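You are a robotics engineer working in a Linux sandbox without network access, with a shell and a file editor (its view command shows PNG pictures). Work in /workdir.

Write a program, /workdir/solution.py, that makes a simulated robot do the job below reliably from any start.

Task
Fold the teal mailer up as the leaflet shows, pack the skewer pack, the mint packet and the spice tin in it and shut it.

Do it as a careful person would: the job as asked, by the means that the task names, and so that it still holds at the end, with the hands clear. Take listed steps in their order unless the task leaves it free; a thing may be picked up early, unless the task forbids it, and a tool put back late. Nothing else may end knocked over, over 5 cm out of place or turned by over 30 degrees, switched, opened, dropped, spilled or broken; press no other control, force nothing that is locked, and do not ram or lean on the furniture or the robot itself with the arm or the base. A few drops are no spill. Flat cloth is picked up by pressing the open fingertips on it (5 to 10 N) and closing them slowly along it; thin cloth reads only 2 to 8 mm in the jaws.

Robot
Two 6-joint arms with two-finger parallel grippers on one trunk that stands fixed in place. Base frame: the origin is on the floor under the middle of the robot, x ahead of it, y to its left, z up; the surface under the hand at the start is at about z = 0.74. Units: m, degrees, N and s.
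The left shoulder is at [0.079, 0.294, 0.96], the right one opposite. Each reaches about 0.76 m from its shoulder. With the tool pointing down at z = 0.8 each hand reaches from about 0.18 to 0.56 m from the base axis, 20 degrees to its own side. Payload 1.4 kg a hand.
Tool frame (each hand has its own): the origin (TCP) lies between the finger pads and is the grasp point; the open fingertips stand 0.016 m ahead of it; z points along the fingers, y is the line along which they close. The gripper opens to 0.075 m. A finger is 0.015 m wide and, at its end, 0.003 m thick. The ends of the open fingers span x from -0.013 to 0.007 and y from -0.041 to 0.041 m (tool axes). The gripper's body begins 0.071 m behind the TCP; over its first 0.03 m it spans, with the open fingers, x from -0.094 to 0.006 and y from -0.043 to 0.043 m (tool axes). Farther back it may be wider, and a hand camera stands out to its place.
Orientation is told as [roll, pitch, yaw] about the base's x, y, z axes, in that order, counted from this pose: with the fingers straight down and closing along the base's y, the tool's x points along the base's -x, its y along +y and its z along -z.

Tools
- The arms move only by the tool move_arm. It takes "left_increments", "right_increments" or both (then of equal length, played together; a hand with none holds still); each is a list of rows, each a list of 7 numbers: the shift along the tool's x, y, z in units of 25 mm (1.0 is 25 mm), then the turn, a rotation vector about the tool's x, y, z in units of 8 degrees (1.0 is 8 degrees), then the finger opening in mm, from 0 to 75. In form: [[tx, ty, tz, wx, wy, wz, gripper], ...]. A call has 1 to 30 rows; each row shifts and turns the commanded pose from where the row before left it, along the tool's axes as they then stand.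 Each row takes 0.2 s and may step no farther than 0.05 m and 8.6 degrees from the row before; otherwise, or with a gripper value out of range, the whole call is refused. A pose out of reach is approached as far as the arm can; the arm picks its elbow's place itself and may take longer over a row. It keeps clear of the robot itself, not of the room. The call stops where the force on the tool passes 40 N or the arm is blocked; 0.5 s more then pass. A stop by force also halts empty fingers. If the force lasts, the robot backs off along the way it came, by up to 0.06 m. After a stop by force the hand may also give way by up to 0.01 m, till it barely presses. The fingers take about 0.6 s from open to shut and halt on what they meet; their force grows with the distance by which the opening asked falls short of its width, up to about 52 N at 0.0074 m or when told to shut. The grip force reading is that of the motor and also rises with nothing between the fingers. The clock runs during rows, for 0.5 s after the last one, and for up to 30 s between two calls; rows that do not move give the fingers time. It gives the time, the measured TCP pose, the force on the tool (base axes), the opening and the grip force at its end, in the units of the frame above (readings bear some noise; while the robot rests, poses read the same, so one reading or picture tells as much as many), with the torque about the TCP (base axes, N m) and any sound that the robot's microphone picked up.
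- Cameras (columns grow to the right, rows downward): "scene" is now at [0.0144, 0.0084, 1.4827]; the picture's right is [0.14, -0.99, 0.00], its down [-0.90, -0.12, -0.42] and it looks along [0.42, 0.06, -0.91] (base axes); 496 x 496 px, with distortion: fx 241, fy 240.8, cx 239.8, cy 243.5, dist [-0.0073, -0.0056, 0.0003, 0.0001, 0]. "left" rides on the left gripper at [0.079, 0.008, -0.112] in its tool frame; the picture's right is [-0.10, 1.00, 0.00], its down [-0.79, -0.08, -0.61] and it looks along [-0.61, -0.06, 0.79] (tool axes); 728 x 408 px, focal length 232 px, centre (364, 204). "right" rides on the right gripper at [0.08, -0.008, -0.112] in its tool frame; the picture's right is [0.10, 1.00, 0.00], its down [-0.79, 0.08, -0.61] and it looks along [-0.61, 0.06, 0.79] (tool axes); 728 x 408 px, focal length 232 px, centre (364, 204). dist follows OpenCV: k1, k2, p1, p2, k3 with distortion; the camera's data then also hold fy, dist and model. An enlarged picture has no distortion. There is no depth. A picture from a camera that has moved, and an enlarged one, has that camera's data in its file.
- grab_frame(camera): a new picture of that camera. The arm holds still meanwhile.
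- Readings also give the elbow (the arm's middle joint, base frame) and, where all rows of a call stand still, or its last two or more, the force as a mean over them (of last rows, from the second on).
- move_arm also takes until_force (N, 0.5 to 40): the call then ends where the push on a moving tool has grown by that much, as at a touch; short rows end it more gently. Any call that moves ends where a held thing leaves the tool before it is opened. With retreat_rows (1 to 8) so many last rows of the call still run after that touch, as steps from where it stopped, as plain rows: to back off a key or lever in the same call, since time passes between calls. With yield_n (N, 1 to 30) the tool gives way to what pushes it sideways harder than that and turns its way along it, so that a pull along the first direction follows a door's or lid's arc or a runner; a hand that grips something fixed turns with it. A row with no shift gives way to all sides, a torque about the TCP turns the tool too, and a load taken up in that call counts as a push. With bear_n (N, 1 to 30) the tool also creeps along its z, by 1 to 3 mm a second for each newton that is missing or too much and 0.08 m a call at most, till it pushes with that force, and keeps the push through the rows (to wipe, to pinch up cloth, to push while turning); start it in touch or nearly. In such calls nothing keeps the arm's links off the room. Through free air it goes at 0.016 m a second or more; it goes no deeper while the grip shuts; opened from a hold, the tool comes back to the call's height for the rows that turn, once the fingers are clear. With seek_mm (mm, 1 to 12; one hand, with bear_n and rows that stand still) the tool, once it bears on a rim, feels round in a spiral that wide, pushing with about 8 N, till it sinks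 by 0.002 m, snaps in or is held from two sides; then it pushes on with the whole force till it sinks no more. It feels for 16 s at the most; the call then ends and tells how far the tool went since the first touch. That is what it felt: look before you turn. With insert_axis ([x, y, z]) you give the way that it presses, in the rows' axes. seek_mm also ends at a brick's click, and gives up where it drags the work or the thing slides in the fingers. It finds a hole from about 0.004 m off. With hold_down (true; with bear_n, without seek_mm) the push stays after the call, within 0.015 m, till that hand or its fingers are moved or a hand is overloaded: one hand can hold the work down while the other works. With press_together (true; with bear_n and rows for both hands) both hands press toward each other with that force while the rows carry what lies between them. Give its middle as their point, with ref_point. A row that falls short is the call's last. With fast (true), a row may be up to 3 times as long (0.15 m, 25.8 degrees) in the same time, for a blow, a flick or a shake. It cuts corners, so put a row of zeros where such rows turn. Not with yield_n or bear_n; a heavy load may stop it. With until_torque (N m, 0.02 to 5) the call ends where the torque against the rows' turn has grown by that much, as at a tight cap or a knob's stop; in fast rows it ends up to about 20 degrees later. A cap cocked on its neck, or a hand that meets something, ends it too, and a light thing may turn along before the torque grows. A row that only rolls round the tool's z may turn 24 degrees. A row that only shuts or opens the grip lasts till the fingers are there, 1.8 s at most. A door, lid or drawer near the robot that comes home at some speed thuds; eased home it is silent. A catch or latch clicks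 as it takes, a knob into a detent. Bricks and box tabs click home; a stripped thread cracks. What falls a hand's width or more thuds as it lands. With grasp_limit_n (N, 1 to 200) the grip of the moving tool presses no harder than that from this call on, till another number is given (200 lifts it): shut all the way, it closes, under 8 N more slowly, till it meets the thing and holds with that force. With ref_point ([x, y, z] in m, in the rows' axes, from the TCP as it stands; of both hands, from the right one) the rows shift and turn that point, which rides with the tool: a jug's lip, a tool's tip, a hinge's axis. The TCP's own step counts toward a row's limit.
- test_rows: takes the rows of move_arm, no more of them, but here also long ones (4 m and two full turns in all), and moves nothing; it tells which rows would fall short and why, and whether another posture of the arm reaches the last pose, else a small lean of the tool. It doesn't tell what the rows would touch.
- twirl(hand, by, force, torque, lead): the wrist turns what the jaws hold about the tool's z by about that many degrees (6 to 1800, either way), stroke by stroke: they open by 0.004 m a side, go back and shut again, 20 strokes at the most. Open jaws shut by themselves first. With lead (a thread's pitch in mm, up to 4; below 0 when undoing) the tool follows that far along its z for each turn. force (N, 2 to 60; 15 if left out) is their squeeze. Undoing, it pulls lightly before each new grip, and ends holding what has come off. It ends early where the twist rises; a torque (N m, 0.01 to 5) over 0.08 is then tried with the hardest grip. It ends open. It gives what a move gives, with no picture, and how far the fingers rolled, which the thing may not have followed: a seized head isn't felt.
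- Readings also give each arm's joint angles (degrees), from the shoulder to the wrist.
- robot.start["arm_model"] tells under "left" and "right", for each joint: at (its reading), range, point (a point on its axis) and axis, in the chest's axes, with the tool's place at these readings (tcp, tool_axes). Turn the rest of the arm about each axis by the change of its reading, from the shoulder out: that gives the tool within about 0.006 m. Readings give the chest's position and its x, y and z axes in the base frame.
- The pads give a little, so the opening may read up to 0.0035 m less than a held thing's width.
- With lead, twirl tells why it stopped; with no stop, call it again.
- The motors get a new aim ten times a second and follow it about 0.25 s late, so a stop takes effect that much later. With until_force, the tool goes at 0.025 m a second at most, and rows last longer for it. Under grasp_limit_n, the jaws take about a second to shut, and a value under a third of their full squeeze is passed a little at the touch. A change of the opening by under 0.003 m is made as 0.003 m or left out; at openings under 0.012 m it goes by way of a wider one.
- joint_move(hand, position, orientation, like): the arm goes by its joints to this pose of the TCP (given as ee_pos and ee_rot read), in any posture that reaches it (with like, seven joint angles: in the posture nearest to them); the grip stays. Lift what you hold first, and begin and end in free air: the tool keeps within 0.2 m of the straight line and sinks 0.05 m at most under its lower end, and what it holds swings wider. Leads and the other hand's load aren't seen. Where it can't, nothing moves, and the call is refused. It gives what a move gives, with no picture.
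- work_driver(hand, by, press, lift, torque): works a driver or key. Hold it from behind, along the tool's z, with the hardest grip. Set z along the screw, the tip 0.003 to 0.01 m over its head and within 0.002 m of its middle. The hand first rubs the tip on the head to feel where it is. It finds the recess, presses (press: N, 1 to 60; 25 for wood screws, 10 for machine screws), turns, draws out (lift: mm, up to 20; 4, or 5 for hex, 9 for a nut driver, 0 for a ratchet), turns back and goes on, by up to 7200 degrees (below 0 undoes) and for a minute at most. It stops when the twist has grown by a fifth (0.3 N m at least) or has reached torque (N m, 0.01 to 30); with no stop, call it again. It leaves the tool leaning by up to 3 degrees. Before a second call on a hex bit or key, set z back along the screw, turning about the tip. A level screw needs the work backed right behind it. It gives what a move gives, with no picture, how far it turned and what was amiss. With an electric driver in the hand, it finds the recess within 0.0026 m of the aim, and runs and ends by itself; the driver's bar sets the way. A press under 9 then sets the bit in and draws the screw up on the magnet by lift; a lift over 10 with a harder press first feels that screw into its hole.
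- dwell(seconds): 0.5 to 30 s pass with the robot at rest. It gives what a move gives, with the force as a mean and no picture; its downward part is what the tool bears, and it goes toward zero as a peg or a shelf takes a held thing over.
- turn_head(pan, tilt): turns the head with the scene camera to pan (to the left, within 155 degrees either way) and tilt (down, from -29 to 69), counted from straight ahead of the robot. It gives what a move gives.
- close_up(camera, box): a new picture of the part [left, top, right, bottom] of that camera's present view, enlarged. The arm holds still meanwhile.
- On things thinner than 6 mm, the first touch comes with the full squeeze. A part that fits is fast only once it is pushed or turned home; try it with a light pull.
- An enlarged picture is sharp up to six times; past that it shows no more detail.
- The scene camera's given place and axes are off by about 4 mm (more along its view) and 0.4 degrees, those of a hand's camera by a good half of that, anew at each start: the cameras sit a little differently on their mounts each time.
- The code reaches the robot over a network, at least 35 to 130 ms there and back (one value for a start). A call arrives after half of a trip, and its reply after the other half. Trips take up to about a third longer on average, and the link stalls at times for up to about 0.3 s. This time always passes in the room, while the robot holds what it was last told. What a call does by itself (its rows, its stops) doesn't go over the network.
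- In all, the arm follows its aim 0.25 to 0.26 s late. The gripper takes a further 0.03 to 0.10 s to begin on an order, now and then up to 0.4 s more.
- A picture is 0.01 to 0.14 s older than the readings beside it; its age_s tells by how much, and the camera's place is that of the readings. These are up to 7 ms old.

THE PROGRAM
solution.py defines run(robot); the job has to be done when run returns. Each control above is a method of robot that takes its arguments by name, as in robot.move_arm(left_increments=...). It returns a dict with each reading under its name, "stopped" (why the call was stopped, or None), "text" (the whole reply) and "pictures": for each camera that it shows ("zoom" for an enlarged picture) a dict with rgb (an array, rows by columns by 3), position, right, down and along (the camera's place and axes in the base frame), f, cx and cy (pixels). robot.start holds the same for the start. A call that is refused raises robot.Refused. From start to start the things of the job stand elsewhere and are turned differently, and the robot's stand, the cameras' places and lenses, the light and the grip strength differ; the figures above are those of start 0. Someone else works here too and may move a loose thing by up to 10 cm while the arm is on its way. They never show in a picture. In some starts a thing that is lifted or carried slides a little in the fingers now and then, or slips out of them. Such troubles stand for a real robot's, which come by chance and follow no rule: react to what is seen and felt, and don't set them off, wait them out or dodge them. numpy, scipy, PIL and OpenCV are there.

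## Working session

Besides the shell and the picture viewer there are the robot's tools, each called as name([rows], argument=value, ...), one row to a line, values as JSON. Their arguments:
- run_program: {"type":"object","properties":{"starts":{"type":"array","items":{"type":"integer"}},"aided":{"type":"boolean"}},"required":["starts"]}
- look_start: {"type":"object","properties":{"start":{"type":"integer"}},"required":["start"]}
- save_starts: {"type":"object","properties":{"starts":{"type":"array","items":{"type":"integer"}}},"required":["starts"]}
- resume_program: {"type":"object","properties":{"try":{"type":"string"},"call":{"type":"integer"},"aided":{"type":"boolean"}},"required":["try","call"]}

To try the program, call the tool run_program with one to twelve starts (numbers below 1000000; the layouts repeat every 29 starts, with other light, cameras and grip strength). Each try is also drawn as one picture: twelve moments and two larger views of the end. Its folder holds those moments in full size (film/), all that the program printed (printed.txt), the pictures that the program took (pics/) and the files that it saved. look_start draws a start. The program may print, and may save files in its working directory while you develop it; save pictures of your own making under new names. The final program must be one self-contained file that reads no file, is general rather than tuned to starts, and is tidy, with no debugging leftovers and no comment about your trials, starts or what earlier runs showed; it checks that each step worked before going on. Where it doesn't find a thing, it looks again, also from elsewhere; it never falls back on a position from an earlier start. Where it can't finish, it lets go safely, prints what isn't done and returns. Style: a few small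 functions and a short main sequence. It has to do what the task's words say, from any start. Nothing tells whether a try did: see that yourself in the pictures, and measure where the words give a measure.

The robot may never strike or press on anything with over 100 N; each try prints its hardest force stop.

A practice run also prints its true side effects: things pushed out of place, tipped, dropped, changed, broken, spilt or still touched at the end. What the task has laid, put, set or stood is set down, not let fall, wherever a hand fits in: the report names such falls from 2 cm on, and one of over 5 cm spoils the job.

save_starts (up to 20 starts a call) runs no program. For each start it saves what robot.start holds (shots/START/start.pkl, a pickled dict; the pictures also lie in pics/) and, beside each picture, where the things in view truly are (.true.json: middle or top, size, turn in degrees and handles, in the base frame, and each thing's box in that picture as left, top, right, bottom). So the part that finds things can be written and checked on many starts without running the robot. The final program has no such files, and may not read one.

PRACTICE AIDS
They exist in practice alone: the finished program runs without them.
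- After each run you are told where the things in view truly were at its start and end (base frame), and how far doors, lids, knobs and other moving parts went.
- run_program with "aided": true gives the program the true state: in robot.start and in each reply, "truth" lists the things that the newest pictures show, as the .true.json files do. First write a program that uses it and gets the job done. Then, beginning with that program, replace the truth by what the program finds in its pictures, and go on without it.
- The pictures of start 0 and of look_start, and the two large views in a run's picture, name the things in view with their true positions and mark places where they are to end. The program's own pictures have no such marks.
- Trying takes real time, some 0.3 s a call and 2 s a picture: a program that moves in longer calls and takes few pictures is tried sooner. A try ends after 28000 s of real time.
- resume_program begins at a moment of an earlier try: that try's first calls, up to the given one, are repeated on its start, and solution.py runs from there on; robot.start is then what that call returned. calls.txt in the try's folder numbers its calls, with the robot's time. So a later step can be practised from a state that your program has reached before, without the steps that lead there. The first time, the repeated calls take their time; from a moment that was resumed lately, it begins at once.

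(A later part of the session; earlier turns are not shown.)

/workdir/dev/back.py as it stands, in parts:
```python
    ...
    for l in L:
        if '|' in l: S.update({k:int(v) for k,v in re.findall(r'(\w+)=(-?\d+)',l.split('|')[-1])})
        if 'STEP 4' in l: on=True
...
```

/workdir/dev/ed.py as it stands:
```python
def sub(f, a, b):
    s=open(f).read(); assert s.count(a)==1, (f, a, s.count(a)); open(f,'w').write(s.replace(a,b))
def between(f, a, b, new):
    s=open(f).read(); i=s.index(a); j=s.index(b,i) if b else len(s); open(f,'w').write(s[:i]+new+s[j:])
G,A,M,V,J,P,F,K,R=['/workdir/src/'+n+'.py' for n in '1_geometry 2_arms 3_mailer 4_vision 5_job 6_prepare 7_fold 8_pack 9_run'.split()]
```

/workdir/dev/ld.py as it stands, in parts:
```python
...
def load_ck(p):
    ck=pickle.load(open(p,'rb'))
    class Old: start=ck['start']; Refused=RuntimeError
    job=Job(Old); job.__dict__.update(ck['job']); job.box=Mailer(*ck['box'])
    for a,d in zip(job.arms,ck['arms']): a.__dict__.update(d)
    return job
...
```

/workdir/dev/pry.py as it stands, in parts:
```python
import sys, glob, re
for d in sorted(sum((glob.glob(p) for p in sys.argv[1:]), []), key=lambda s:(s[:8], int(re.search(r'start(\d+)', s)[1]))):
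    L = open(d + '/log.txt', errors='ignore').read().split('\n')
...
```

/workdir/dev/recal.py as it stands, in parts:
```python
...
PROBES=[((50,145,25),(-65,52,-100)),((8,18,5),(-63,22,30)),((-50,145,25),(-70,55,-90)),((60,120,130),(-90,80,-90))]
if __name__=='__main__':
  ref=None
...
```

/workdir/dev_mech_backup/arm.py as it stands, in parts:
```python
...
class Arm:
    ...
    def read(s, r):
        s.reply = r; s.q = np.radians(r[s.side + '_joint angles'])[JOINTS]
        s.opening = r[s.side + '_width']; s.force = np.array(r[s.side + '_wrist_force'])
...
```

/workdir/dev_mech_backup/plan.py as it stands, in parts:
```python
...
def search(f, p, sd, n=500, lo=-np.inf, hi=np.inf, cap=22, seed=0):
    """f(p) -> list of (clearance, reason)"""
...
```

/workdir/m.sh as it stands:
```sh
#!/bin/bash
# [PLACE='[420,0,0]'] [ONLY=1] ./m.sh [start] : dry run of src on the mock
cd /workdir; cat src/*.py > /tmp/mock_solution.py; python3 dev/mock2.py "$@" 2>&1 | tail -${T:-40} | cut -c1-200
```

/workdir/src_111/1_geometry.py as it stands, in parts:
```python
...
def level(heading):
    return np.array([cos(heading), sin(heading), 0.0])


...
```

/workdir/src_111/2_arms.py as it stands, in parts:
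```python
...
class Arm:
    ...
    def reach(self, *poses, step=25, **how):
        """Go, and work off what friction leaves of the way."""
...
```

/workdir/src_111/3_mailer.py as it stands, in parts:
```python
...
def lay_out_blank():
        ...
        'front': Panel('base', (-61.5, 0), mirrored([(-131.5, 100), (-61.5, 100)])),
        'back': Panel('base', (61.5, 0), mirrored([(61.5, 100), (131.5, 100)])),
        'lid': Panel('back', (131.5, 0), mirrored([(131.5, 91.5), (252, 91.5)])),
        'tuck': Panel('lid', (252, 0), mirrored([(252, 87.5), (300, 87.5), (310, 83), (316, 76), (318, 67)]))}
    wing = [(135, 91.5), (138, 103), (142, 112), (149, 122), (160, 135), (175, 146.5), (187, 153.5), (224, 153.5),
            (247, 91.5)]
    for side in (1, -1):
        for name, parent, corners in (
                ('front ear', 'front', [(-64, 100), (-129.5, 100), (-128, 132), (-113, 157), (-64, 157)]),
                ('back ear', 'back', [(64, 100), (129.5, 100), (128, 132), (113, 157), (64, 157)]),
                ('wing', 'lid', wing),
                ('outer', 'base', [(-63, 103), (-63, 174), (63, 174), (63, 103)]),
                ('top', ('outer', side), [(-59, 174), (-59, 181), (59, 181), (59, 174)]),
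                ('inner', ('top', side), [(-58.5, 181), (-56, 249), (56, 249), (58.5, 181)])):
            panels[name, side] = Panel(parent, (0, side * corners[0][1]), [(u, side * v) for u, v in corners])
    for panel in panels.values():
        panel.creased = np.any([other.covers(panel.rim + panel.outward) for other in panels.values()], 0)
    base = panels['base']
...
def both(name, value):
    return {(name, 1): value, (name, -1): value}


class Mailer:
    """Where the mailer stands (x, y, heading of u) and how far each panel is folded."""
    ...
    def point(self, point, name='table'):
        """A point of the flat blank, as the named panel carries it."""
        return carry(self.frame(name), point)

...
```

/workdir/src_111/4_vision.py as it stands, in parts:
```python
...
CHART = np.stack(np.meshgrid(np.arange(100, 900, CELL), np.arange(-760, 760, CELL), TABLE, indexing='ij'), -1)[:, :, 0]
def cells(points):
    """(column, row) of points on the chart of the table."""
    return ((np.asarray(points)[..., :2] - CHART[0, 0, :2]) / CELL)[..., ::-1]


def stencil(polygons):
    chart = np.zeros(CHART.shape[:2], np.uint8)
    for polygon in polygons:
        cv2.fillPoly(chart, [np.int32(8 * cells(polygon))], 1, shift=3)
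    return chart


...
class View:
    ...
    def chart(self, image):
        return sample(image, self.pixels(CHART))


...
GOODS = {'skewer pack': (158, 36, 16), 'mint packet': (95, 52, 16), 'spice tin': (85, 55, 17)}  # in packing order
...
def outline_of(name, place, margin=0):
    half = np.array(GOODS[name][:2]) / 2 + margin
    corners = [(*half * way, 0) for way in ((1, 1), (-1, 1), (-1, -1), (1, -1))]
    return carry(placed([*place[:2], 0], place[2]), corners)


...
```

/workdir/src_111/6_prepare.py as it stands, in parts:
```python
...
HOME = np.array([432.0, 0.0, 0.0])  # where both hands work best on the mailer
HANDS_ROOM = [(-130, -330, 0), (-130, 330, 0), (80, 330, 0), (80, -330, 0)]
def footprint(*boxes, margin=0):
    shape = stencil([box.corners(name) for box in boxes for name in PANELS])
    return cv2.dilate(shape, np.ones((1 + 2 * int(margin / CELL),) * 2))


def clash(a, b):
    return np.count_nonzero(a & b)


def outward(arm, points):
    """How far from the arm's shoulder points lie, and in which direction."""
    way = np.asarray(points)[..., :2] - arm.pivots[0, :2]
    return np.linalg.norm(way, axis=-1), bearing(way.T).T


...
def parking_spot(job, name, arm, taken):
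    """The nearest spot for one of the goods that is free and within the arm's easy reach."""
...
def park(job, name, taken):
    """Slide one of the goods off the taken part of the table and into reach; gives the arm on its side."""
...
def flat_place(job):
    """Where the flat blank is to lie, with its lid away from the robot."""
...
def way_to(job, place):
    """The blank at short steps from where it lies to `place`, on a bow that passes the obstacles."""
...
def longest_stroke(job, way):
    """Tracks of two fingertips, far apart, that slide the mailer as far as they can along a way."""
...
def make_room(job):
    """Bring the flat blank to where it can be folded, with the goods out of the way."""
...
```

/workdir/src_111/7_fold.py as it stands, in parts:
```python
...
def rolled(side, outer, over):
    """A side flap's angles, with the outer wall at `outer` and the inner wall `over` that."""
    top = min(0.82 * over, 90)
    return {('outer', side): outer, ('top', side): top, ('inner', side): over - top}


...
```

```bash
cd /workdir && grep -E 'sp[xyztw]=|STEP|FOUND spice|STOP|thud' runs/111_start169/log.txt | cut -c1-220 | head -50; cat src/6_prepare.py
```

```text
0 STEP 0 find the blank
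  5 stand_back:870<find_blank:912 | x=553 y=-102 yaw=154 skx=492 sky=-446 skz=748 skw=2 mix=609 miy=277 miz=748 miw=82 spx=461 spy=350 spz=748 spw=-156
5 STEP 1 calibrate the arms
66 STEP 2 make room
72 FOUND spice tin [462.  347.9  23.9]
  115 slide:992<park:1026 L p227,-406,-1 e-108,74,-12 w0 F7,-8,7 q-4,44,102,15,86,-77 sent-22,37,119,14,86,-91 | mix=512 miy=302 miw=114 spx=452 spy=357 spw=-151
  121 slide:992<park:1026 L p329,-457,0 e-6,23,-11 w0 F9,-5,0 q-19,36,116,10,80,-90 sent-22,37,119,14,86,-91 | mix=510 miy=304 miw=119 spx=450 spy=359
  149 slide:992<park:1026 L p321,-429,15 e-35,25,4 w0 F7,-3,9 q-12,39,102,32,89,-81 sent-20,39,108,32,89,-89 | mix=449 miy=422 spx=388 spy=473 spw=-147
  152 slide:992<park:1026 L p360,-460,15 e4,-6,4 w0 F8,-2,6 | mix=428 miy=466 miw=121 spx=362 spy=513 spw=-138
160 FOUND spice tin [363.5 509.   42.6]
  179 slide:992<park:1026 L p306,-426,14 e43,-28,2 w0 F-11,1,12 q-10,42,97,35,89,-72 sent-3,52,85,39,84,-65 | mix=526 miy=378 miw=130 spx=462 spy=422 spw=-140
  182 slide:992<park:1026 L p253,-404,14 e-10,-6,2 w0 F-10,4,11 | mix=564 miy=335 spx=500 spy=380
  185 lift:298<slide:994 L p256,-405,120 e-6,-7,8 w0 F-1,1,-4 | spx=497
190 FOUND spice tin [498.1 376.4  38.8]
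  263 slide:992<park:1026 L p535,27,14 e-39,-44,3 w0 F9,-2,7 q-11,37,108,22,91,-79 sent-21,32,122,21,88,-87 | mix=466 miy=424 miw=132 spx=400 spy=465 spw=-138
  266 slide:992<park:1026 L p581,80,14 e7,9,3 w0 F8,-2,7 | mix=412 miy=469 miw=134 spx=345 spy=509 spw=-136
275 FOUND spice tin [352.2 489.   17.3]
  295 slide:992<park:1026 L p518,26,15 e37,25,3 w0 F-10,3,11 q-10,41,98,34,88,-72 sent-3,52,85,38,85,-66 | mix=516 miy=384 spx=453 spy=427
  299 slide:992<park:1026 L p479,-14,15 e-2,-14,3 w0 F-11,2,9 | mix=556 miy=346 spx=495 spy=390
  300 ease:294<lift:297 L p481,-7,16 e0,-7,4 w0 F-7,0,1 | spx=489 spw=-138
306 FOUND spice tin [490.  387.2  42.1]
  374 slide:992<park:1026 L p282,408,14 e14,-48,3 w0 F8,-2,6 q-14,37,108,23,90,-80 sent-23,34,119,23,88,-88 | mix=455 miy=441 miw=136 spx=388 spy=480 spw=-134
  378 slide:992<park:1026 L p269,466,14 e1,10,3 w0 F8,-1,6 | mix=413 miy=482 spx=346 spy=520
386 FOUND spice tin [346.9 517.4  47.8]
  406 slide:992<park:1026 L p277,392,14 e-5,52,2 w0 F-9,2,11 q-12,42,97,35,89,-72 sent-4,53,84,40,85,-64 | mix=521 miy=392 spx=454 spy=431
  409 slide:992<park:1026 L p291,333,14 e8,-6,2 w0 F-11,3,12 | mix=563 miy=350 spx=497 spy=390
  411 lift:298<slide:994 L p290,336,114 e7,-3,2 w0 F0,0,-3 | spx=494
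416 FOUND spice tin [495.1 386.6  47.2]
  468 slide:992<park:1026 L p54,444,14 e48,-39,3 w0 F8,-2,7 q-13,38,106,22,90,-79 sent-23,33,120,21,88,-87 | mix=462 miy=439 miw=138 spx=393 spy=474 spw=-132
  472 slide:992<park:1026 L p2,491,14 e-5,8,3 w0 F8,-1,7 | mix=409 miy=484 miw=140 spx=326 spy=517 spz=731 spw=-111 spt=67
  473 ease:294<lift:297 L p7,489,16 e0,7,5 w0 F5,2,-2 | spx=305 spy=-143 spz=14 spw=-136 spt=177 SOUND thud, thud
  475 lift:298<slide:994 L p12,486,122 e5,4,11 w0 F-2,-1,-3 | spz=8 spt=180
550 STEP 3 fold the front wall
665 STEP 4 fold the back wall
728 STEP 5 centre the mailer
805 STEP 6 fold the left ears
886 STEP 7 fold the right ears
961 STEP 8 square the walls up
996 STEP 9 lock the left wall
  1065 press_home:1472<lock_side:1482 L p21,98,16 e3,-5,-2 w18 F-1,1,3 | lBE=90 lI=109  STOP stopped in row 10 (left hand): the held thing left the tool; the commanded pose is now the measured one
  1072 squeeze_side:1464<lock_side:1485 L p18,96,20 e0,-5,-1 w9 F-4,6,1 | lI=112  STOP stopped in row 3 (right hand): the force on the tool passed its limit at 40 N (the readings are from after the stop); the commanded p
  1081 press_home:1472<lock_side:1491 L p12,96,13 e-6,-3,-3 w14 F-2,-1,1 |   STOP stopped in row 4 (left hand): the held thing left the tool; the commanded pose is now the measured one
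1099 STEP 10 lock the right wall
  1174 squeeze_side:1464<lock_side:1485 R p17,-97,19 e-1,4,-2 w18 F1,0,0 | rT=77 rI=102  STOP stopped in row 2 (right hand): the held thing left the tool; the commanded pose is now the measured one
  1182 press_home:1472<lock_side:1491 R p14,-95,13 e-4,3,-3 w15 F0,1,2 |   STOP stopped in row 4 (right hand): the held thing left the tool; the commanded pose is now the measured one
1200 STEP 11 pack the skewer pack
1249 STEP 12 pack the mint packet
1287 STEP 13 pack the spice tin


# ---------------------------------------------------------------- making room

HOME = np.array([432.0, 0.0, 0.0])  # where both hands work best on the mailer
HANDS_ROOM = [(-130, -330, 0), (-130, 330, 0), (80, 330, 0), (80, -330, 0)]


def footprint(*boxes, margin=0):
    shape = stencil([box.corners(name) for box in boxes for name in PANELS])
    return cv2.dilate(shape, np.ones((1 + 2 * int(margin / CELL),) * 2))


def clash(a, b):
    return np.count_nonzero(a & b)


def outward(arm, points):
    """How far from the arm's shoulder points lie, and in which direction."""
    way = np.asarray(points)[..., :2] - arm.pivots[0, :2]
    return np.linalg.norm(way, axis=-1), bearing(way.T).T


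def slide(job, tracks):
    """Press fingertips on a flat thing and slide it slowly along with them; `tracks` gives each arm's points.

    The finger with the longer way to go presses harder."""
    poses, routes = {}, {}
    ways = {arm: np.linalg.norm(np.diff(track, axis=0), axis=1).sum() for arm, track in tracks.items()}
    for arm, track in tracks.items():
        far, heading = outward(arm, track)
        tilt = np.interp(far.max(), [440, 550, 700], [5, 22, 52])
        lean = leaning(heading.mean(), tilt, 80 * arm.side * (tilt > 25 or len(tracks) == 1))
        points = np.vstack([np.linspace(a, b, 3, endpoint=False) for a, b in zip(track, track[1:])] + [track[-1]])
        poses[arm], arm.width = [tool(point, *lean) for point in points], 0
    job.play({arm: arm.swing(arm.solve(shifted(poses[arm][0], 110 * UP), NEUTRAL)) for arm in tracks})
    for arm in tracks:
        force = 4 + 5.5 * ways[arm] / max(ways.values())
        arm.press(poses[arm][0], force, 18)
        joints, routes[arm] = arm.aim, []
        for pose, ahead in zip(poses[arm], np.gradient([carry(pose, TIP) for pose in poses[arm]], axis=0)):
            joints = arm.solve(pose, joints)
            routes[arm].append((joints, 0, force * (0.55 * ahead / (np.linalg.norm(ahead) + 0.2) - UP)))
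    with suppress(Trouble):  # a finger that drops off an edge can stop the arm
        job.play(routes)
    for arm in tracks:
        arm.lift()
    job.stand_back()


def parking_spot(job, name, arm, taken):
    """The nearest spot for one of the goods that is free and within the arm's easy reach."""
    place = job.goods[name]
    others = stencil([outline_of(other, where, 22) for other, where in job.goods.items() if other != name])
    unfit, in_the_way = taken | others | ~job.table, others | footprint(job.box)

    def cost(spot):
        there = [*spot, place[2]]
        way = cv2.convexHull(np.float32([*outline_of(name, place), *outline_of(name, there)])[:, :2].copy())[:, 0]
        cramped = max(265 - spot[0], 360 - np.hypot(spot[0], max(0, abs(spot[1]) - 280)))
        awkward = max(0, outward(arm, spot)[0] - 440, cramped)
        return (10 * clash(stencil([outline_of(name, there, 10)]), unfit) + 2 * clash(stencil([way]), in_the_way)
                + 10 * awkward + np.linalg.norm(spot - place[:2]))

    spots = [np.array([x, arm.side * y]) for x in range(280, 500, 15) for y in range(160, 620, 15)]
    best = min(spots, key=cost)
    return best if cost(best) < cost(place[:2]) - 120 else None


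def park(job, name, taken):
    """Slide one of the goods off the taken part of the table and into reach; gives the arm on its side."""
    for _ in range(8):
        place = job.find(name)
        arm = job.left if place[1] > job.box.place[1] else job.right
        spot = parking_spot(job, name, arm, taken)
        if spot is None:
            return arm
        ends = [(*point, TABLE + GOODS[name][2] - 5) for point in (place[:2], spot)]
        slide(job, {arm: np.linspace(*ends, int(np.linalg.norm(spot - place[:2]) / 14) + 2)})
    raise Trouble(f'the {name} does not go out of the way')


def obstacles(job):
    return (~job.table & (CHART[..., 0] > job.edge + 60)) | (CHART[..., 0] < 110)


def hindrance(job, place, margin):
    """How badly the blank lies there for folding: near obstacles, or with its front edge just at the table's."""
    box = Mailer(place)
    inside = box.point((-131.5, PRY_AT, 0))[0] - job.edge
    return 10 * clash(footprint(box, margin=margin), obstacles(job)) + 300 * (-6 - margin < inside < 14 + margin)


def flat_place(job):
    """Where the flat blank is to lie, with its lid away from the robot."""
    def cost(place):
        x, y, heading = place
        return hindrance(job, place, 12) + 3 * abs(x - 425 + y / 4) + y + 8 * abs(heading - y / 16)

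    return np.array(min(product(range(385, 441, 5), range(0, 131, 10), range(0, 11, 2)), key=cost))


def way_to(job, place):
    """The blank at short steps from where it lies to `place`, on a bow that passes the obstacles."""
    start, end = job.box.point((62, 0, 0)), job.box.moved(place).point((62, 0, 0))
    turn, blocked = wrapped(place[2] - job.box.place[2]), obstacles(job)

    def way(bow):
        shares = np.linspace(0, 1, int(max(np.linalg.norm(end - start) / 10, abs(turn) / 3)) + 2)
        centres = start + np.outer(shares, end - start) + np.outer(sin(180 * shares), bow)
        return [job.box.moved([*(centre - 62 * level(heading))[:2], heading])
                for centre, heading in zip(centres, job.box.place[2] + shares * turn)]

    return way(min(product((0, -35, -70), (0, 40, 80, 120), [0]),
                   key=lambda bow: 5 * clash(footprint(*way(bow), margin=8), blocked) + np.linalg.norm(bow)))


def free_card(box):
    """Points well inside the panels that lie flat, and well away from those that stand."""
    lying = [box.corners(name) for name in PANELS if box.corners(name)[:, 2].max() < TABLE + 14]
    standing = [box.corners(name) for name in PANELS if box.corners(name)[:, 2].max() >= TABLE + 14]
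    free = cv2.erode(stencil(lying), np.ones((9, 9))) > cv2.dilate(stencil(standing), np.ones((33, 33)))
    points = np.array([*product(range(-115, 310, 20), range(-230, 231, 20), [CARD - 1])])
    return points[sample(free, cells(box.point(points))) > 0.5]


def longest_stroke(job, way):
    """Tracks of two fingertips, far apart, that slide the mailer as far as they can along a way."""
    contacts = free_card(way[0])
    tracks = np.array([box.point(contacts) for box in way])
    room = CELL * sample(cv2.distanceTransform(np.uint8(~obstacles(job)), cv2.DIST_L2, 3), cells(tracks))
    far, heading = np.swapaxes([outward(arm, tracks) for arm in job.arms], 0, 1)
    fit = (230 < far) & (far < 600) & (np.abs(heading) < 50) & (tracks[..., 0] > max(295, job.edge + 30)) & (room > 60)
    apart = np.linalg.norm(contacts[:, None] - contacts, axis=2)
    fit = fit[0, :, :, None] & fit[1, :, None] & (tracks[:, :, None, 1] - tracks[:, None, :, 1] > 190) & (apart > 280)
    fit = np.logical_and.accumulate(fit)
    strain = (fit * np.maximum(far[0, :, :, None], far[1, :, None])).max(0)
    merit = fit.sum(0) + np.minimum(apart, 380) / 100 - np.maximum(strain - 440, 0) ** 2 / 1500
    pair = np.unravel_index(np.argmax(merit), merit.shape)
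    count = fit[:, pair[0], pair[1]].sum()
    expect(count > 1, 'the blank is out of reach')
    return {arm: tracks[:count, contact] for arm, contact in zip(job.arms, pair)}


def shove(job, way):
    """Slide the flat blank along a way, as far as one stroke goes."""
    tracks = longest_stroke(job, way)
    slide(job, tracks)
    job.box = way[int(0.7 * len(tracks[job.left]))]


def haul(job, way):
    """Pinch the standing front wall from above, and lead the mailer along a way by it."""
    arm = job.left if way[0].place[1] > way[-1].place[1] else job.right
    poses = [box.pinching('front', (-112, 0), -25 * arm.side, arm.side) for box in way]
    arm.width = 40
    arm.play(arm.swing(arm.solve(shifted(drawn_back(poses[0], 60), [0, 90 * arm.side, 30]), NEUTRAL)))
    arm.go(drawn_back(poses[0], 60))
    arm.reach(drawn_back(poses[0], 26))
    arm.reach(poses[0], step=8)
    arm.pinch('front wall')
    arm.reach(*poses[1:], step=6)
    job.box = way[-1]
    arm.let_go()
    arm.go(shifted(arm.goal, [0, 90 * arm.side, 30]))
    job.stand_back()


def bring(job, place, good_enough):
    """Slide the goods aside and the mailer to a place."""
    job.stand_back()
    for _ in range(20):
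        job.look()
        way = way_to(job, place)
        taken = footprint(*way[1:], margin=12) | stencil([box.point(HANDS_ROOM) for box in (way[-1], Mailer(HOME))])
        for name in job.unpacked:
            with suppress(Trouble):  # the card may hide it for now
                job.find(name)
        for name in list(job.goods):
            park(job, name, taken)
        if good_enough(job.look().place):
            return
        (haul if job.box.angles['front'] > 55 else shove)(job, way_to(job, place))
    raise Trouble('the mailer does not go to its place')


def make_room(job):
    """Bring the flat blank to where it can be folded, with the goods out of the way."""
    def good_enough(now):
        return (np.abs(now - place) < [10, 15, 3]).all() and hindrance(job, now, 4) <= hindrance(job, place, 12)

    place = flat_place(job)
    bring(job, place, good_enough)


def centre(job):
    bring(job, HOME, lambda now: (np.abs(now - HOME) < [10, 14, 3]).all())


def get_ready(job, flat=False):
    """Bring the mailer back if it is off its place and the lid leaves room for that, and put the hands beside it."""
    place, slack, remedy = (flat_place(job), [22, 30, 7], make_room) if flat else (HOME, [18, 24, 6], centre)
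    if (np.abs(job.box.place - place) > slack).any() and job.box.angles['lid'] < 20:
        remedy(job)
    job.stand_by()
```

```bash
cd /workdir && cat dev/ld.py; grep -n "CELL\|CHART\|def stencil\|def cells\|def outline_of\|GOODS =" -A0 src/4_vision.py; sed -n '/^def stencil/,/^def /p;/^def outline_of/,/^def /p;/^def table_top/,/^def /p' src/4_vision.py; grep -n "^GOODS" -A3 src/4_vision.py; grep -E 'FOUND|LOOK' runs/111_start169/log.txt | head -24 | cut -c1-110
```

```text
import pickle,glob,sys,time
for f in sorted(glob.glob('/workdir/src/*.py')): exec(open(f).read())
np.set_printoptions(precision=1,suppress=True,linewidth=200)
def load_ck(p):
    ck=pickle.load(open(p,'rb'))
    class Old: start=ck['start']; Refused=RuntimeError
    job=Job(Old); job.__dict__.update(ck['job']); job.box=Mailer(*ck['box'])
    for a,d in zip(job.arms,ck['arms']): a.__dict__.update(d)
    return job
exec(open('/workdir/dev/geo2.py').read())
def box_gap(box,parts,skip=()):
    best=(99,'','')
    for k,X in parts.items():
        if k in skip or k=='l1': continue
        for n,p in PANELS.items():
            Y=seen_from(box.frame(n),X); d=np.hypot(np.maximum((Y[:,:2]@p.sides[:,:2].T+p.sides[:,2]).max(1),0),np.maximum(abs(Y[:,2]-1.5)-1.5,0)).min()
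            if d<best[0]: best=(round(d),k,n)
    return best
4:CELL = 4.0
5:CHART = np.stack(np.meshgrid(np.arange(100, 900, CELL), np.arange(-760, 760, CELL), TABLE, indexing='ij'), -1)[:, :, 0]
--
8:def cells(points):
--
10:    return ((np.asarray(points)[..., :2] - CHART[0, 0, :2]) / CELL)[..., ::-1]
--
13:def stencil(polygons):
14:    chart = np.zeros(CHART.shape[:2], np.uint8)
--
90:        return sample(image, self.pixels(CHART))
--
156:        found.append((best, *(trial.place + [CELL * (row - 80), CELL * (column - 80), 0])))
--
222:    edge = np.median(CHART[top.argmax(0)[top.any(0)], 0, 0]) + 8
223:    return (closed(top, 21) > 0) & (CHART[..., 0] > edge), edge
--
226:GOODS = {'skewer pack': (158, 36, 16), 'mint packet': (95, 52, 16), 'spice tin': (85, 55, 17)}  # in packing order
--
239:def outline_of(name, place, margin=0):
def stencil(polygons):
    chart = np.zeros(CHART.shape[:2], np.uint8)
    for polygon in polygons:
        cv2.fillPoly(chart, [np.int32(8 * cells(polygon))], 1, shift=3)
    return chart


def sample(image, pixels):
def table_top(view, box):
    """The free part of the table, on the chart, and the x of its near edge."""
    coloured = view.chart((view.yellowness > 0.22) | (view.redness > 0.3) | view.teal) > 0.5
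    patches = cv2.connectedComponents(opened(closed(coloured, 3), np.ones((15, 15))))[1]
    top = binary_fill_holes(patches == np.median(patches[stencil([box.corners('back')]) > 0]))
    edge = np.median(CHART[top.argmax(0)[top.any(0)], 0, 0]) + 8
    return (closed(top, 21) > 0) & (CHART[..., 0] > edge), edge


GOODS = {'skewer pack': (158, 36, 16), 'mint packet': (95, 52, 16), 'spice tin': (85, 55, 17)}  # in packing order
HIDDEN = 215  # nearer than this, the robot's own body may hide part of a thing


def patches_of(view, name):
def outline_of(name, place, margin=0):
    half = np.array(GOODS[name][:2]) / 2 + margin
    corners = [(*half * way, 0) for way in ((1, 1), (-1, 1), (-1, -1), (1, -1))]
    return carry(placed([*place[:2], 0], place[2]), corners)


def find_good(view, name, height=0):
226:GOODS = {'skewer pack': (158, 36, 16), 'mint packet': (95, 52, 16), 'spice tin': (85, 55, 17)}  # in packing order
227-HIDDEN = 215  # nearer than this, the robot's own body may hide part of a thing
228-
229-
5 LOOK find_blank:916<survey:922 [ 556.  -103.1  154.4] d3,-1,0  | 
5 LOOK calibrate_arms:937 [ 555.5 -102.6  154.5] d3,-1,0  | 
66 LOOK calibrate_arms:945 [ 555.5 -102.6  154.5] d3,-1,0  | 
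72 LOOK bring:1120<make_room:1140 [ 555.5 -102.6  154.5] d3,-1,0  | 
72 FOUND skewer pack [ 494.8 -446.     1.3]
72 FOUND mint packet [611.  274.5  82.1]
72 FOUND spice tin [462.  347.9  23.9]
95 FOUND skewer pack [ 472.7 -446.1    2.4]
130 FOUND mint packet [511.2 302.1 119. ]
160 FOUND mint packet [429.8 463.2 120.2]
160 FOUND spice tin [363.5 509.   42.6]
190 FOUND spice tin [498.1 376.4  38.8]
190 LOOK bring:1128<make_room:1140 [ 555.4 -102.7  154.5] d2,-1,0  | 
242 LOOK bring:1120<make_room:1140 [ 508.3 -110.7   92.2] d2,-2,0  | 
242 FOUND mint packet [565.2 332.2 129.4]
275 FOUND mint packet [415.3 465.6 132.8]
275 FOUND spice tin [352.2 489.   17.3]
306 FOUND spice tin [490.  387.2  42.1]
306 LOOK bring:1128<make_room:1140 [ 508.1 -110.7   92.2] d2,-2,0  | 
356 LOOK bring:1120<make_room:1140 [436.3 -53.5  32.8] d2,-1,0  | 
356 FOUND mint packet [558.  342.1 133.4]
386 FOUND mint packet [418.  479.6 136.5]
386 FOUND spice tin [346.9 517.4  47.8]
416 FOUND spice tin [495.1 386.6  47.2]
```

```bash
cd /workdir && cat > dev/chart.py <<'E'
exec(open('/workdir/dev/ld.py').read())
def draw(job,taken,extra=()):
    im=np.full(CHART.shape,60,np.uint8); im[job.table]=(200,200,200); im[(taken>0)]=im[(taken>0)]//2+np.uint8([60,0,0]); im[footprint(job.box)>0]=(140,130,0)
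    im=cv2.resize(im,None,fx=2,fy=2,interpolation=0)
    for goods,w in ((job.goods,-1),*((e,1) for e in extra)):
        for n,p in goods.items():
            P=np.int32(2*cells(outline_of(n,p))); c={'sk':(0,220,255),'mi':(0,200,0),'sp':(0,0,220)}[n[:2]]
            cv2.fillPoly(im,[P],c) if w<0 else cv2.polylines(im,[P],True,c,1)
    return im[::-1,::-1].copy()
def taken_by(job,place):
    way=way_to(job,place); return footprint(*way[1:], margin=12) | stencil([box.point(HANDS_ROOM) for box in (way[-1], Mailer(HOME))])
E
cat > /tmp/a.py <<'E'
exec(open('/workdir/dev/chart.py').read())
job=load_ck('runs/111_start169/ck_2.pkl'); job.goods={'skewer pack':np.array([494.8,-446,1.3]),'mint packet':np.array([611,274.5,82.1]),'spice tin':np.array([462,347.9,23.9])}
pl=flat_place(job); print(pl,job.edge); cv2.imwrite('/tmp/m.png',draw(job,taken_by(job,pl),[{'mint packet':[430,465,120]}]))
E
python3 /tmp/a.py
```

```text
[425   0   0] 344.0
```

View /tmp/m.png

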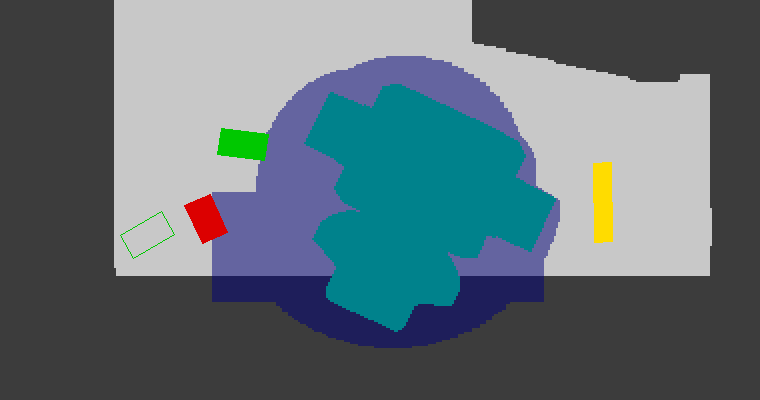

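```bash
cd /workdir && cat > dev/parksim.py <<'E'
"""python3 dev/parksim.py [seeds] : ideal slides on all layouts; reports bulldozing and what is left"""
exec(open('/workdir/dev/chart.py').read())
if os.environ.get('OLD') if (os:=__import__('os')) else 0: exec(open('/workdir/src_111/6_prepare.py').read())
cks={}
for f in sorted(glob.glob('/workdir/runs/*/ck_2.pkl')):
    n=int(re.search(r'start(\d+)',f)[1])%29
    if 'skx=' in open(f.replace('ck_2.pkl','log.txt'),errors='ignore').read(3000) and f>'/workdir/runs/084': cks[n]=f
def first_goods(f):
    S={}
    for k,v in re.findall(r'(\w+)=(-?\d+)',open(f.replace('ck_2.pkl','log.txt'),errors='ignore').read()): S.setdefault(k,float(v))
    return {n:np.array([S[n[:2]+c] for c in 'xyw']) for n in GOODS}
def simulate(f,seed):
    rng=np.random.default_rng(seed); job=load_ck(f); job.goods=first_goods(f); ev=dict(slides=0,bull=0,card=0,left=0,far=0,off=0,err='')
    st=lambda n,p,m=0: stencil([outline_of(n,p,m)])
    if seed:
        for n in job.goods:
            for _ in range(30):
                p=job.goods[n]+[*(rng.uniform(0,100)*level(rng.uniform(0,360))[:2]),rng.uniform(-40,40)]
                if not clash(st(n,p,8),~job.table|footprint(job.box)|stencil([outline_of(o,q) for o,q in job.goods.items() if o!=n])): job.goods[n]=p; break
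    job.find=lambda n:job.goods[n]; job.look=lambda *a:job.box; job.stand_back=lambda:None; trail=[dict(job.goods)]
    def _slide(job,tracks):
        t=list(tracks.values())[0]; n=min(job.goods,key=lambda n:np.linalg.norm(job.goods[n][:2]-t[0][:2])); p=job.goods[n]
        q=np.array([*t[-1][:2],p[2]+rng.uniform(-1,1)*min(30,np.linalg.norm(t[-1]-t[0])/3)])
        way=stencil([outline_of(n,r) for r in np.linspace(p,q,20)])
        ev['slides']+=1; ev['bull']=max(ev['bull'],clash(way,stencil([outline_of(o,r) for o,r in job.goods.items() if o!=n]))); ev['card']=max(ev['card'],clash(way,footprint(job.box))-clash(st(n,p),footprint(job.box))); job.goods[n]=q; trail.append({n:q})
    def _shove(job,way):
        k=len(longest_stroke(job,way)[job.left]); job.box=way[k-1]
        ev['left']=max(ev['left'],clash(footprint(*way[:k]),stencil([outline_of(o,r) for o,r in job.goods.items()])))
    globals().update(slide=_slide,shove=_shove)
    try:
        make_room(job); ev['room']=clash(stencil([job.box.point(HANDS_ROOM)]),stencil([outline_of(o,r) for o,r in job.goods.items()]))
        job.box=Mailer(HOME,{**job.box.angles,'front':90,'back':90,**both('front ear',90),**both('back ear',90),**rolled(1,90,180),**rolled(-1,90,180)})
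        for n in GOODS:
            arm=park(job,n,stencil([job.box.point([(-150,-180,0),(-150,180,0),(150,180,0),(150,-180,0)])])); p=job.goods.pop(n)
            ev['far']=max(ev['far'],round(outward(arm,p)[0]-440)); ev['off']=max(ev['off'],clash(st(n,p),~job.table))
    except Trouble as t: ev['err']=str(t)
    return ev,job,trail
if __name__=='__main__' and len(sys.argv)>1:
    tot=0; N=0
    for seed in eval(sys.argv[1]):
        for n,f in sorted(cks.items()):
            ev=simulate(f,seed)[0]; tot+=ev['slides']; N+=1
            if ev['bull']>3 or ev['card']>10 or ev['left']>3 or ev['far']>25 or ev['off']>10 or ev['err'] or ev['slides']>6 or ev.get('room',0)>20: print(n,seed,{k:v for k,v in ev.items() if v},flush=True)
    print(len(cks),'layouts; slides a run',round(tot/N,1))
E
time OLD=1 python3 dev/parksim.py '[0]'
```

```text
8 0 {'slides': 2, 'bull': np.int64(101), 'far': 4}
14 0 {'slides': 5, 'bull': np.int64(187), 'card': np.int64(4), 'left': np.int64(4), 'room': np.int64(20)}
20 0 {'slides': 2, 'bull': np.int64(79)}
24 0 {'slides': 4, 'bull': np.int64(86)}
29 layouts; slides a run 2.8
real	0m39.960s
user	0m39.690s
sys	0m0.160s
```

```bash
cd /workdir && cat > /tmp/e.py <<'E'
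exec(open('dev/ed.py').read())
between(P,"def parking_spot(","def park(",'''def parking_spot(job, name, arm, taken):
    """The nearest spot for one of the goods that is free, has a clear way to it and is within the arm's easy reach."""
    place, card = job.goods[name], footprint(job.box)
    others, near_others = (stencil([outline_of(other, where, margin) for other, where in job.goods.items()
                                    if other != name]) for margin in (6, 22))
    unfit = taken | near_others | ~job.table

    def cost(spot):
        there = [*spot, place[2]]
        hull = cv2.convexHull(np.float32([*outline_of(name, place), *outline_of(name, there)])[:, :2].copy())
        way, cramped = stencil([hull[:, 0]]), max(265 - spot[0], 360 - np.hypot(spot[0], max(0, abs(spot[1]) - 280)))
        awkward = max(0, outward(arm, spot)[0] - 440, cramped)
        return (10 * clash(stencil([outline_of(name, there, 10)]), unfit) + 60 * clash(way, others)
                + 2 * clash(way, card) + 10 * awkward + np.linalg.norm(spot - place[:2]))

    spots = [np.array([x, arm.side * y]) for x in range(280, 630, 15) for y in range(160, 620, 15)]
    best = min(spots, key=cost)
    return best if cost(best) < cost(place[:2]) - 120 else None


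''')
E
python3 /tmp/e.py; sed -n '/^def parking_spot/,/^def obstacles/p' src/6_prepare.py | tail -18; (OLD=1 python3 dev/parksim.py '[1,2,3]' > /tmp/old.txt &) ; time python3 dev/parksim.py '[0,1,2,3]' | sed 's/np.int64//g'; echo OLD; sed 's/np.int64//g' /tmp/old.txt
```

```text
    best = min(spots, key=cost)
    return best if cost(best) < cost(place[:2]) - 120 else None


def park(job, name, taken):
    """Slide one of the goods off the taken part of the table and into reach; gives the arm on its side."""
    for _ in range(8):
        place = job.find(name)
        arm = job.left if place[1] > job.box.place[1] else job.right
        spot = parking_spot(job, name, arm, taken)
        if spot is None:
            return arm
        ends = [(*point, TABLE + GOODS[name][2] - 5) for point in (place[:2], spot)]
        slide(job, {arm: np.linspace(*ends, int(np.linalg.norm(spot - place[:2]) / 14) + 2)})
    raise Trouble(f'the {name} does not go out of the way')


def obstacles(job):
14 0 {'slides': 7}
19 1 {'slides': 2, 'card': (47)}
29 layouts; slides a run 2.9
OLD
8 1 {'slides': 3, 'bull': (62)}
19 1 {'slides': 2, 'card': (47)}
24 1 {'slides': 4, 'bull': (31), 'room': (2)}
8 2 {'slides': 3, 'bull': (177)}
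9 2 {'slides': 2, 'bull': (54)}
14 2 {'slides': 4, 'bull': (203), 'room': (1)}
19 2 {'slides': 2, 'bull': (7)}
20 2 {'slides': 3, 'bull': (16)}
24 2 {'slides': 3, 'bull': (117), 'far': 1}
1 3 {'slides': 4, 'bull': (7), 'far': 4}
5 3 {'slides': 3, 'bull': (29)}
8 3 {'slides': 3, 'bull': (123), 'far': 1}
9 3 {'slides': 3, 'bull': (9)}
14 3 {'slides': 4, 'bull': (55), 'far': 9, 'room': (25)}
20 3 {'slides': 3, 'bull': (4)}
25 3 {'slides': 2, 'bull': (186)}
29 layouts; slides a run 2.6
real	3m16.587s
user	3m15.640s
sys	0m0.156s
```

```bash
cd /workdir; (python3 dev/parksim.py 'range(4,12)' > /tmp/ps.txt 2>&1 &); cat > /tmp/a.py <<'E'
import sys; sys.argv=sys.argv[:1]
exec(open('/workdir/dev/parksim.py').read())
ims=[]
for n,seed in ((14,0),(24,0),(19,1)):
    j0=load_ck(cks[n]); tk=taken_by(j0,flat_place(j0)); ev,job,trail=simulate(cks[n],seed); j0.goods=trail[0]; print(n,[(list(t)[0][:2],list(t.values())[0].round()) for t in trail[1:]]); ims.append(draw(j0,tk,trail[1:])[60:360])
cv2.imwrite('/tmp/m.png',np.vstack(ims))
E
python3 /tmp/a.py
```

```text
14 [('sk', array([ 550., -280.,  104.])), ('sk', array([ 565., -280.,  102.])), ('mi', array([565., 520.,  45.])), ('sp', array([430., 535., -72.])), ('mi', array([460., 415.,  64.])), ('sp', array([415., 550., -66.])), ('sk', array([ 490., -280.,  107.]))]
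24 [('sk', array([ 475., -445.,    4.])), ('mi', array([580., 310.,  75.])), ('sp', array([ 460.,  400., -171.])), ('mi', array([565., 310.,  70.])), ('mi', array([490., 280.,  87.]))]
19 [('mi', array([340., 400.,  28.])), ('sp', array([490., 385., -24.]))]
```

View /tmp/m.png

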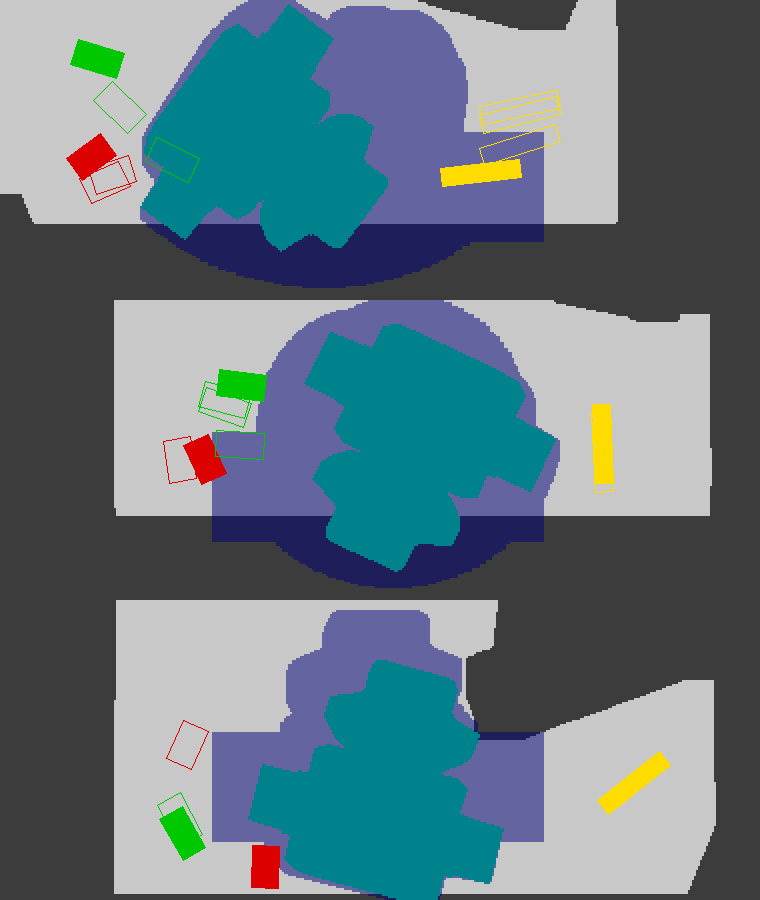

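```bash
cd /workdir && grep -n -i "good" dev/mock2.py | cut -c1-240 | head; (T=60 ./m.sh 14 2>&1 | grep -v "press_home\|fold_side_wall hit" | cut -c1-150)
```

```text
14 edge 332 at [425.   0.   0.] skew>[ 430. -370.] mint>[550. 505.] spic>[415. 550.] s17/393/525 mint>[475. 445.] s26/284/522 s3/380/370
The mailer is folded, packed and shut.
pry_front_edge FOREARM CMD 44  at 1204
fold_front_wall ELBOW 18 right at 1239,1240
fold_front_wall TRUNK CMD 14 right at 1239,1240
fold_front_wall leaned 11 right[ 16.  81.  44.  85.  27. -56.] at 1247,1249
pin hit front 0 right body 80 at 1166<fold_back_wall:1265
push_flap arms 14 body-cam at 1321<push_ears:1340,1322<push_ears:1340
push_flap hit ('wing', 1) 3 left body 12 at 1321<push_ears:1340,1322<push_ears:1340
glide arms 10 l3-l3 at 329
mock ok 979 s
```

```bash
cd /workdir && for s in 161 167; do echo == $s; grep -B22 "TROUBLE an ear" runs/111_start$s/log.txt | grep -v 'reach:275' | cut -c1-150 | grep -E "follow|insist|LOOK" ; done; awk '/STEP 3/,/STEP 4/' runs/111_start161/log.txt | grep -B3 -A1 -E "STOP|TROUBLE the arm" | cut -c1-230 | head -20
```

```text
== 161
  679 follow:323<push_flap:1323 L p40,136,40 e0,-1,-1 w0 F-7,-2,3 | back=86 lBE=41
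  687 follow:323<push_flap:1320 L p-60,141,22 e3,-1,1 w0 F6,0,-5 | lFE=6
  689 follow:323<push_flap:1320 L p-38,127,38 e-1,1,-2 w0 F-6,2,4 | lFE=34
  690 follow:323<push_flap:1320 L p-29,102,42 e-1,1,-2 w0 F-6,2,4 | front=84 lFE=63
  692 follow:323<push_flap:1320 L p-34,77,41 e2,3,-1 w0 F-6,2,4 | front=72 lFE=114
  694 follow:323<push_flap:1320 L p-44,65,39 e6,2,1 w0 F-4,0,3 | front=66 lFE=137
  695 insist:284<push_flap:1321 L p-48,63,39 e2,0,1 w0 F-4,2,5 | front=64 lFE=144
  695 insist:284<push_flap:1321 L p-49,62,40 e1,-1,1 w0 F-2,2,5 |
  696 insist:284<push_flap:1321 L p-49,62,40 e1,-1,1 w0 F-1,3,4 | lFE=146
  706 follow:323<push_flap:1323 L p-37,132,43 e0,-2,1 w0 F5,-1,-5 | lFE=87
714 LOOK check_ears:1355 [435.  -12.6  -3.3] d-5,1,1 front=67 back=84 lFE=89 lBE=42 lW=8 rBE=-11 | 
== 167
  630 follow:323<push_flap:1323 L p37,138,39 e-2,1,-2 w0 F-7,-1,3 | back=85 lBE=41
  638 follow:323<push_flap:1320 L p-59,143,22 e4,1,1 w0 F5,2,-4 | lFE=5
  640 follow:323<push_flap:1320 L p-40,129,34 e-2,2,-5 w0 F-3,2,2 | lFE=30
  642 follow:323<push_flap:1320 L p-32,104,40 e-3,3,-3 w0 F-8,1,3 | front=83 lFE=60
  644 follow:323<push_flap:1320 L p-35,79,38 e2,5,-3 w0 F-6,1,4 | front=73 lFE=112
  645 follow:323<push_flap:1320 L p-43,68,38 e7,5,0 w0 F-4,2,4 | front=66 lFE=135
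  646 insist:284<push_flap:1321 L p-49,63,37 e1,0,-1 w0 F-4,0,6 | front=63 lFE=150
  646 insist:284<push_flap:1321 L p-49,62,38 e1,-1,0 w0 F-2,2,3 |
  647 insist:284<push_flap:1321 L p-49,62,38 e1,-1,0 w0 F1,1,2 |
  656 follow:323<push_flap:1323 L p-36,134,40 e0,-1,-1 w0 F5,-1,-6 | front=66 lFE=90
665 LOOK check_ears:1355 [434.2 -11.5  -3.2] d-11,-8,0 front=77(66) back=83 lFE=89 lBE=43 lW=9 rBE=-9 | 
  292 reach:275<press:288 R p-112,-69,19 e0,1,-1 w60 F2,2,-5 |
  295 press:290<pry_front_edge:1199 R p-112,-69,3 e0,1,-3 w60 F1,1,6 | back=2 base=2
  296 pry_front_edge:1201<raise_front_edge:1214 R p-109,-69,3 e-8,1,-1 w61 F-11,-4,6 |
  298 pry_front_edge:1202<raise_front_edge:1214 L p113,-3,7 e5,-3,2 w0 F1,-1,0 R p-94,-66,4 e7,4,1 w60 F-1,0,-1 |   STOP stopped in row 2 (left hand): the arm was blocked (hand on something outside); the commanded pose is now the 
  298 relax:402<pry_front_edge:1202 |
  299 relax:402<pry_front_edge:1202 |
TROUBLE the arm stopped: stopped in row 2 (left hand): the arm was blocked (hand on something outside); the commanded pose is now the measured one pry_front_edge:1202<raise_front_edge:1214
  300 ease:294<retreat:1817 L p113,-3,7 e0,0,0 w0 F1,-1,0 |
--
  366 reach:275<press:288 R p-110,-69,20 e2,1,0 w60 F-7,-4,2 |
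  368 press:290<pry_front_edge:1199 R p-110,-67,3 e2,3,-3 w60 F-2,0,6 | back=3 base=3
  370 pry_front_edge:1201<raise_front_edge:1213 R p-108,-68,2 e-6,2,0 w60 F-9,-2,7 |
  371 pry_front_edge:1202<raise_front_edge:1213 L p107,-1,6 e-1,-2,1 w0 F2,0,2 R p-100,-66,4 e2,4,1 w60 F0,0,1 |   STOP stopped in row 2 (left hand): the arm was blocked (hand on something outside); the commanded pose is now the m
  372 relax:402<pry_front_edge:1202 |
  373 relax:402<pry_front_edge:1202 |
TROUBLE the arm stopped: stopped in row 2 (left hand): the arm was blocked (hand on something outside); the commanded pose is now the measured one pry_front_edge:1202<raise_front_edge:1213
  374 ease:294<retreat:1817 L p108,-2,8 e1,0,1 w0 F-3,2,0 |
```

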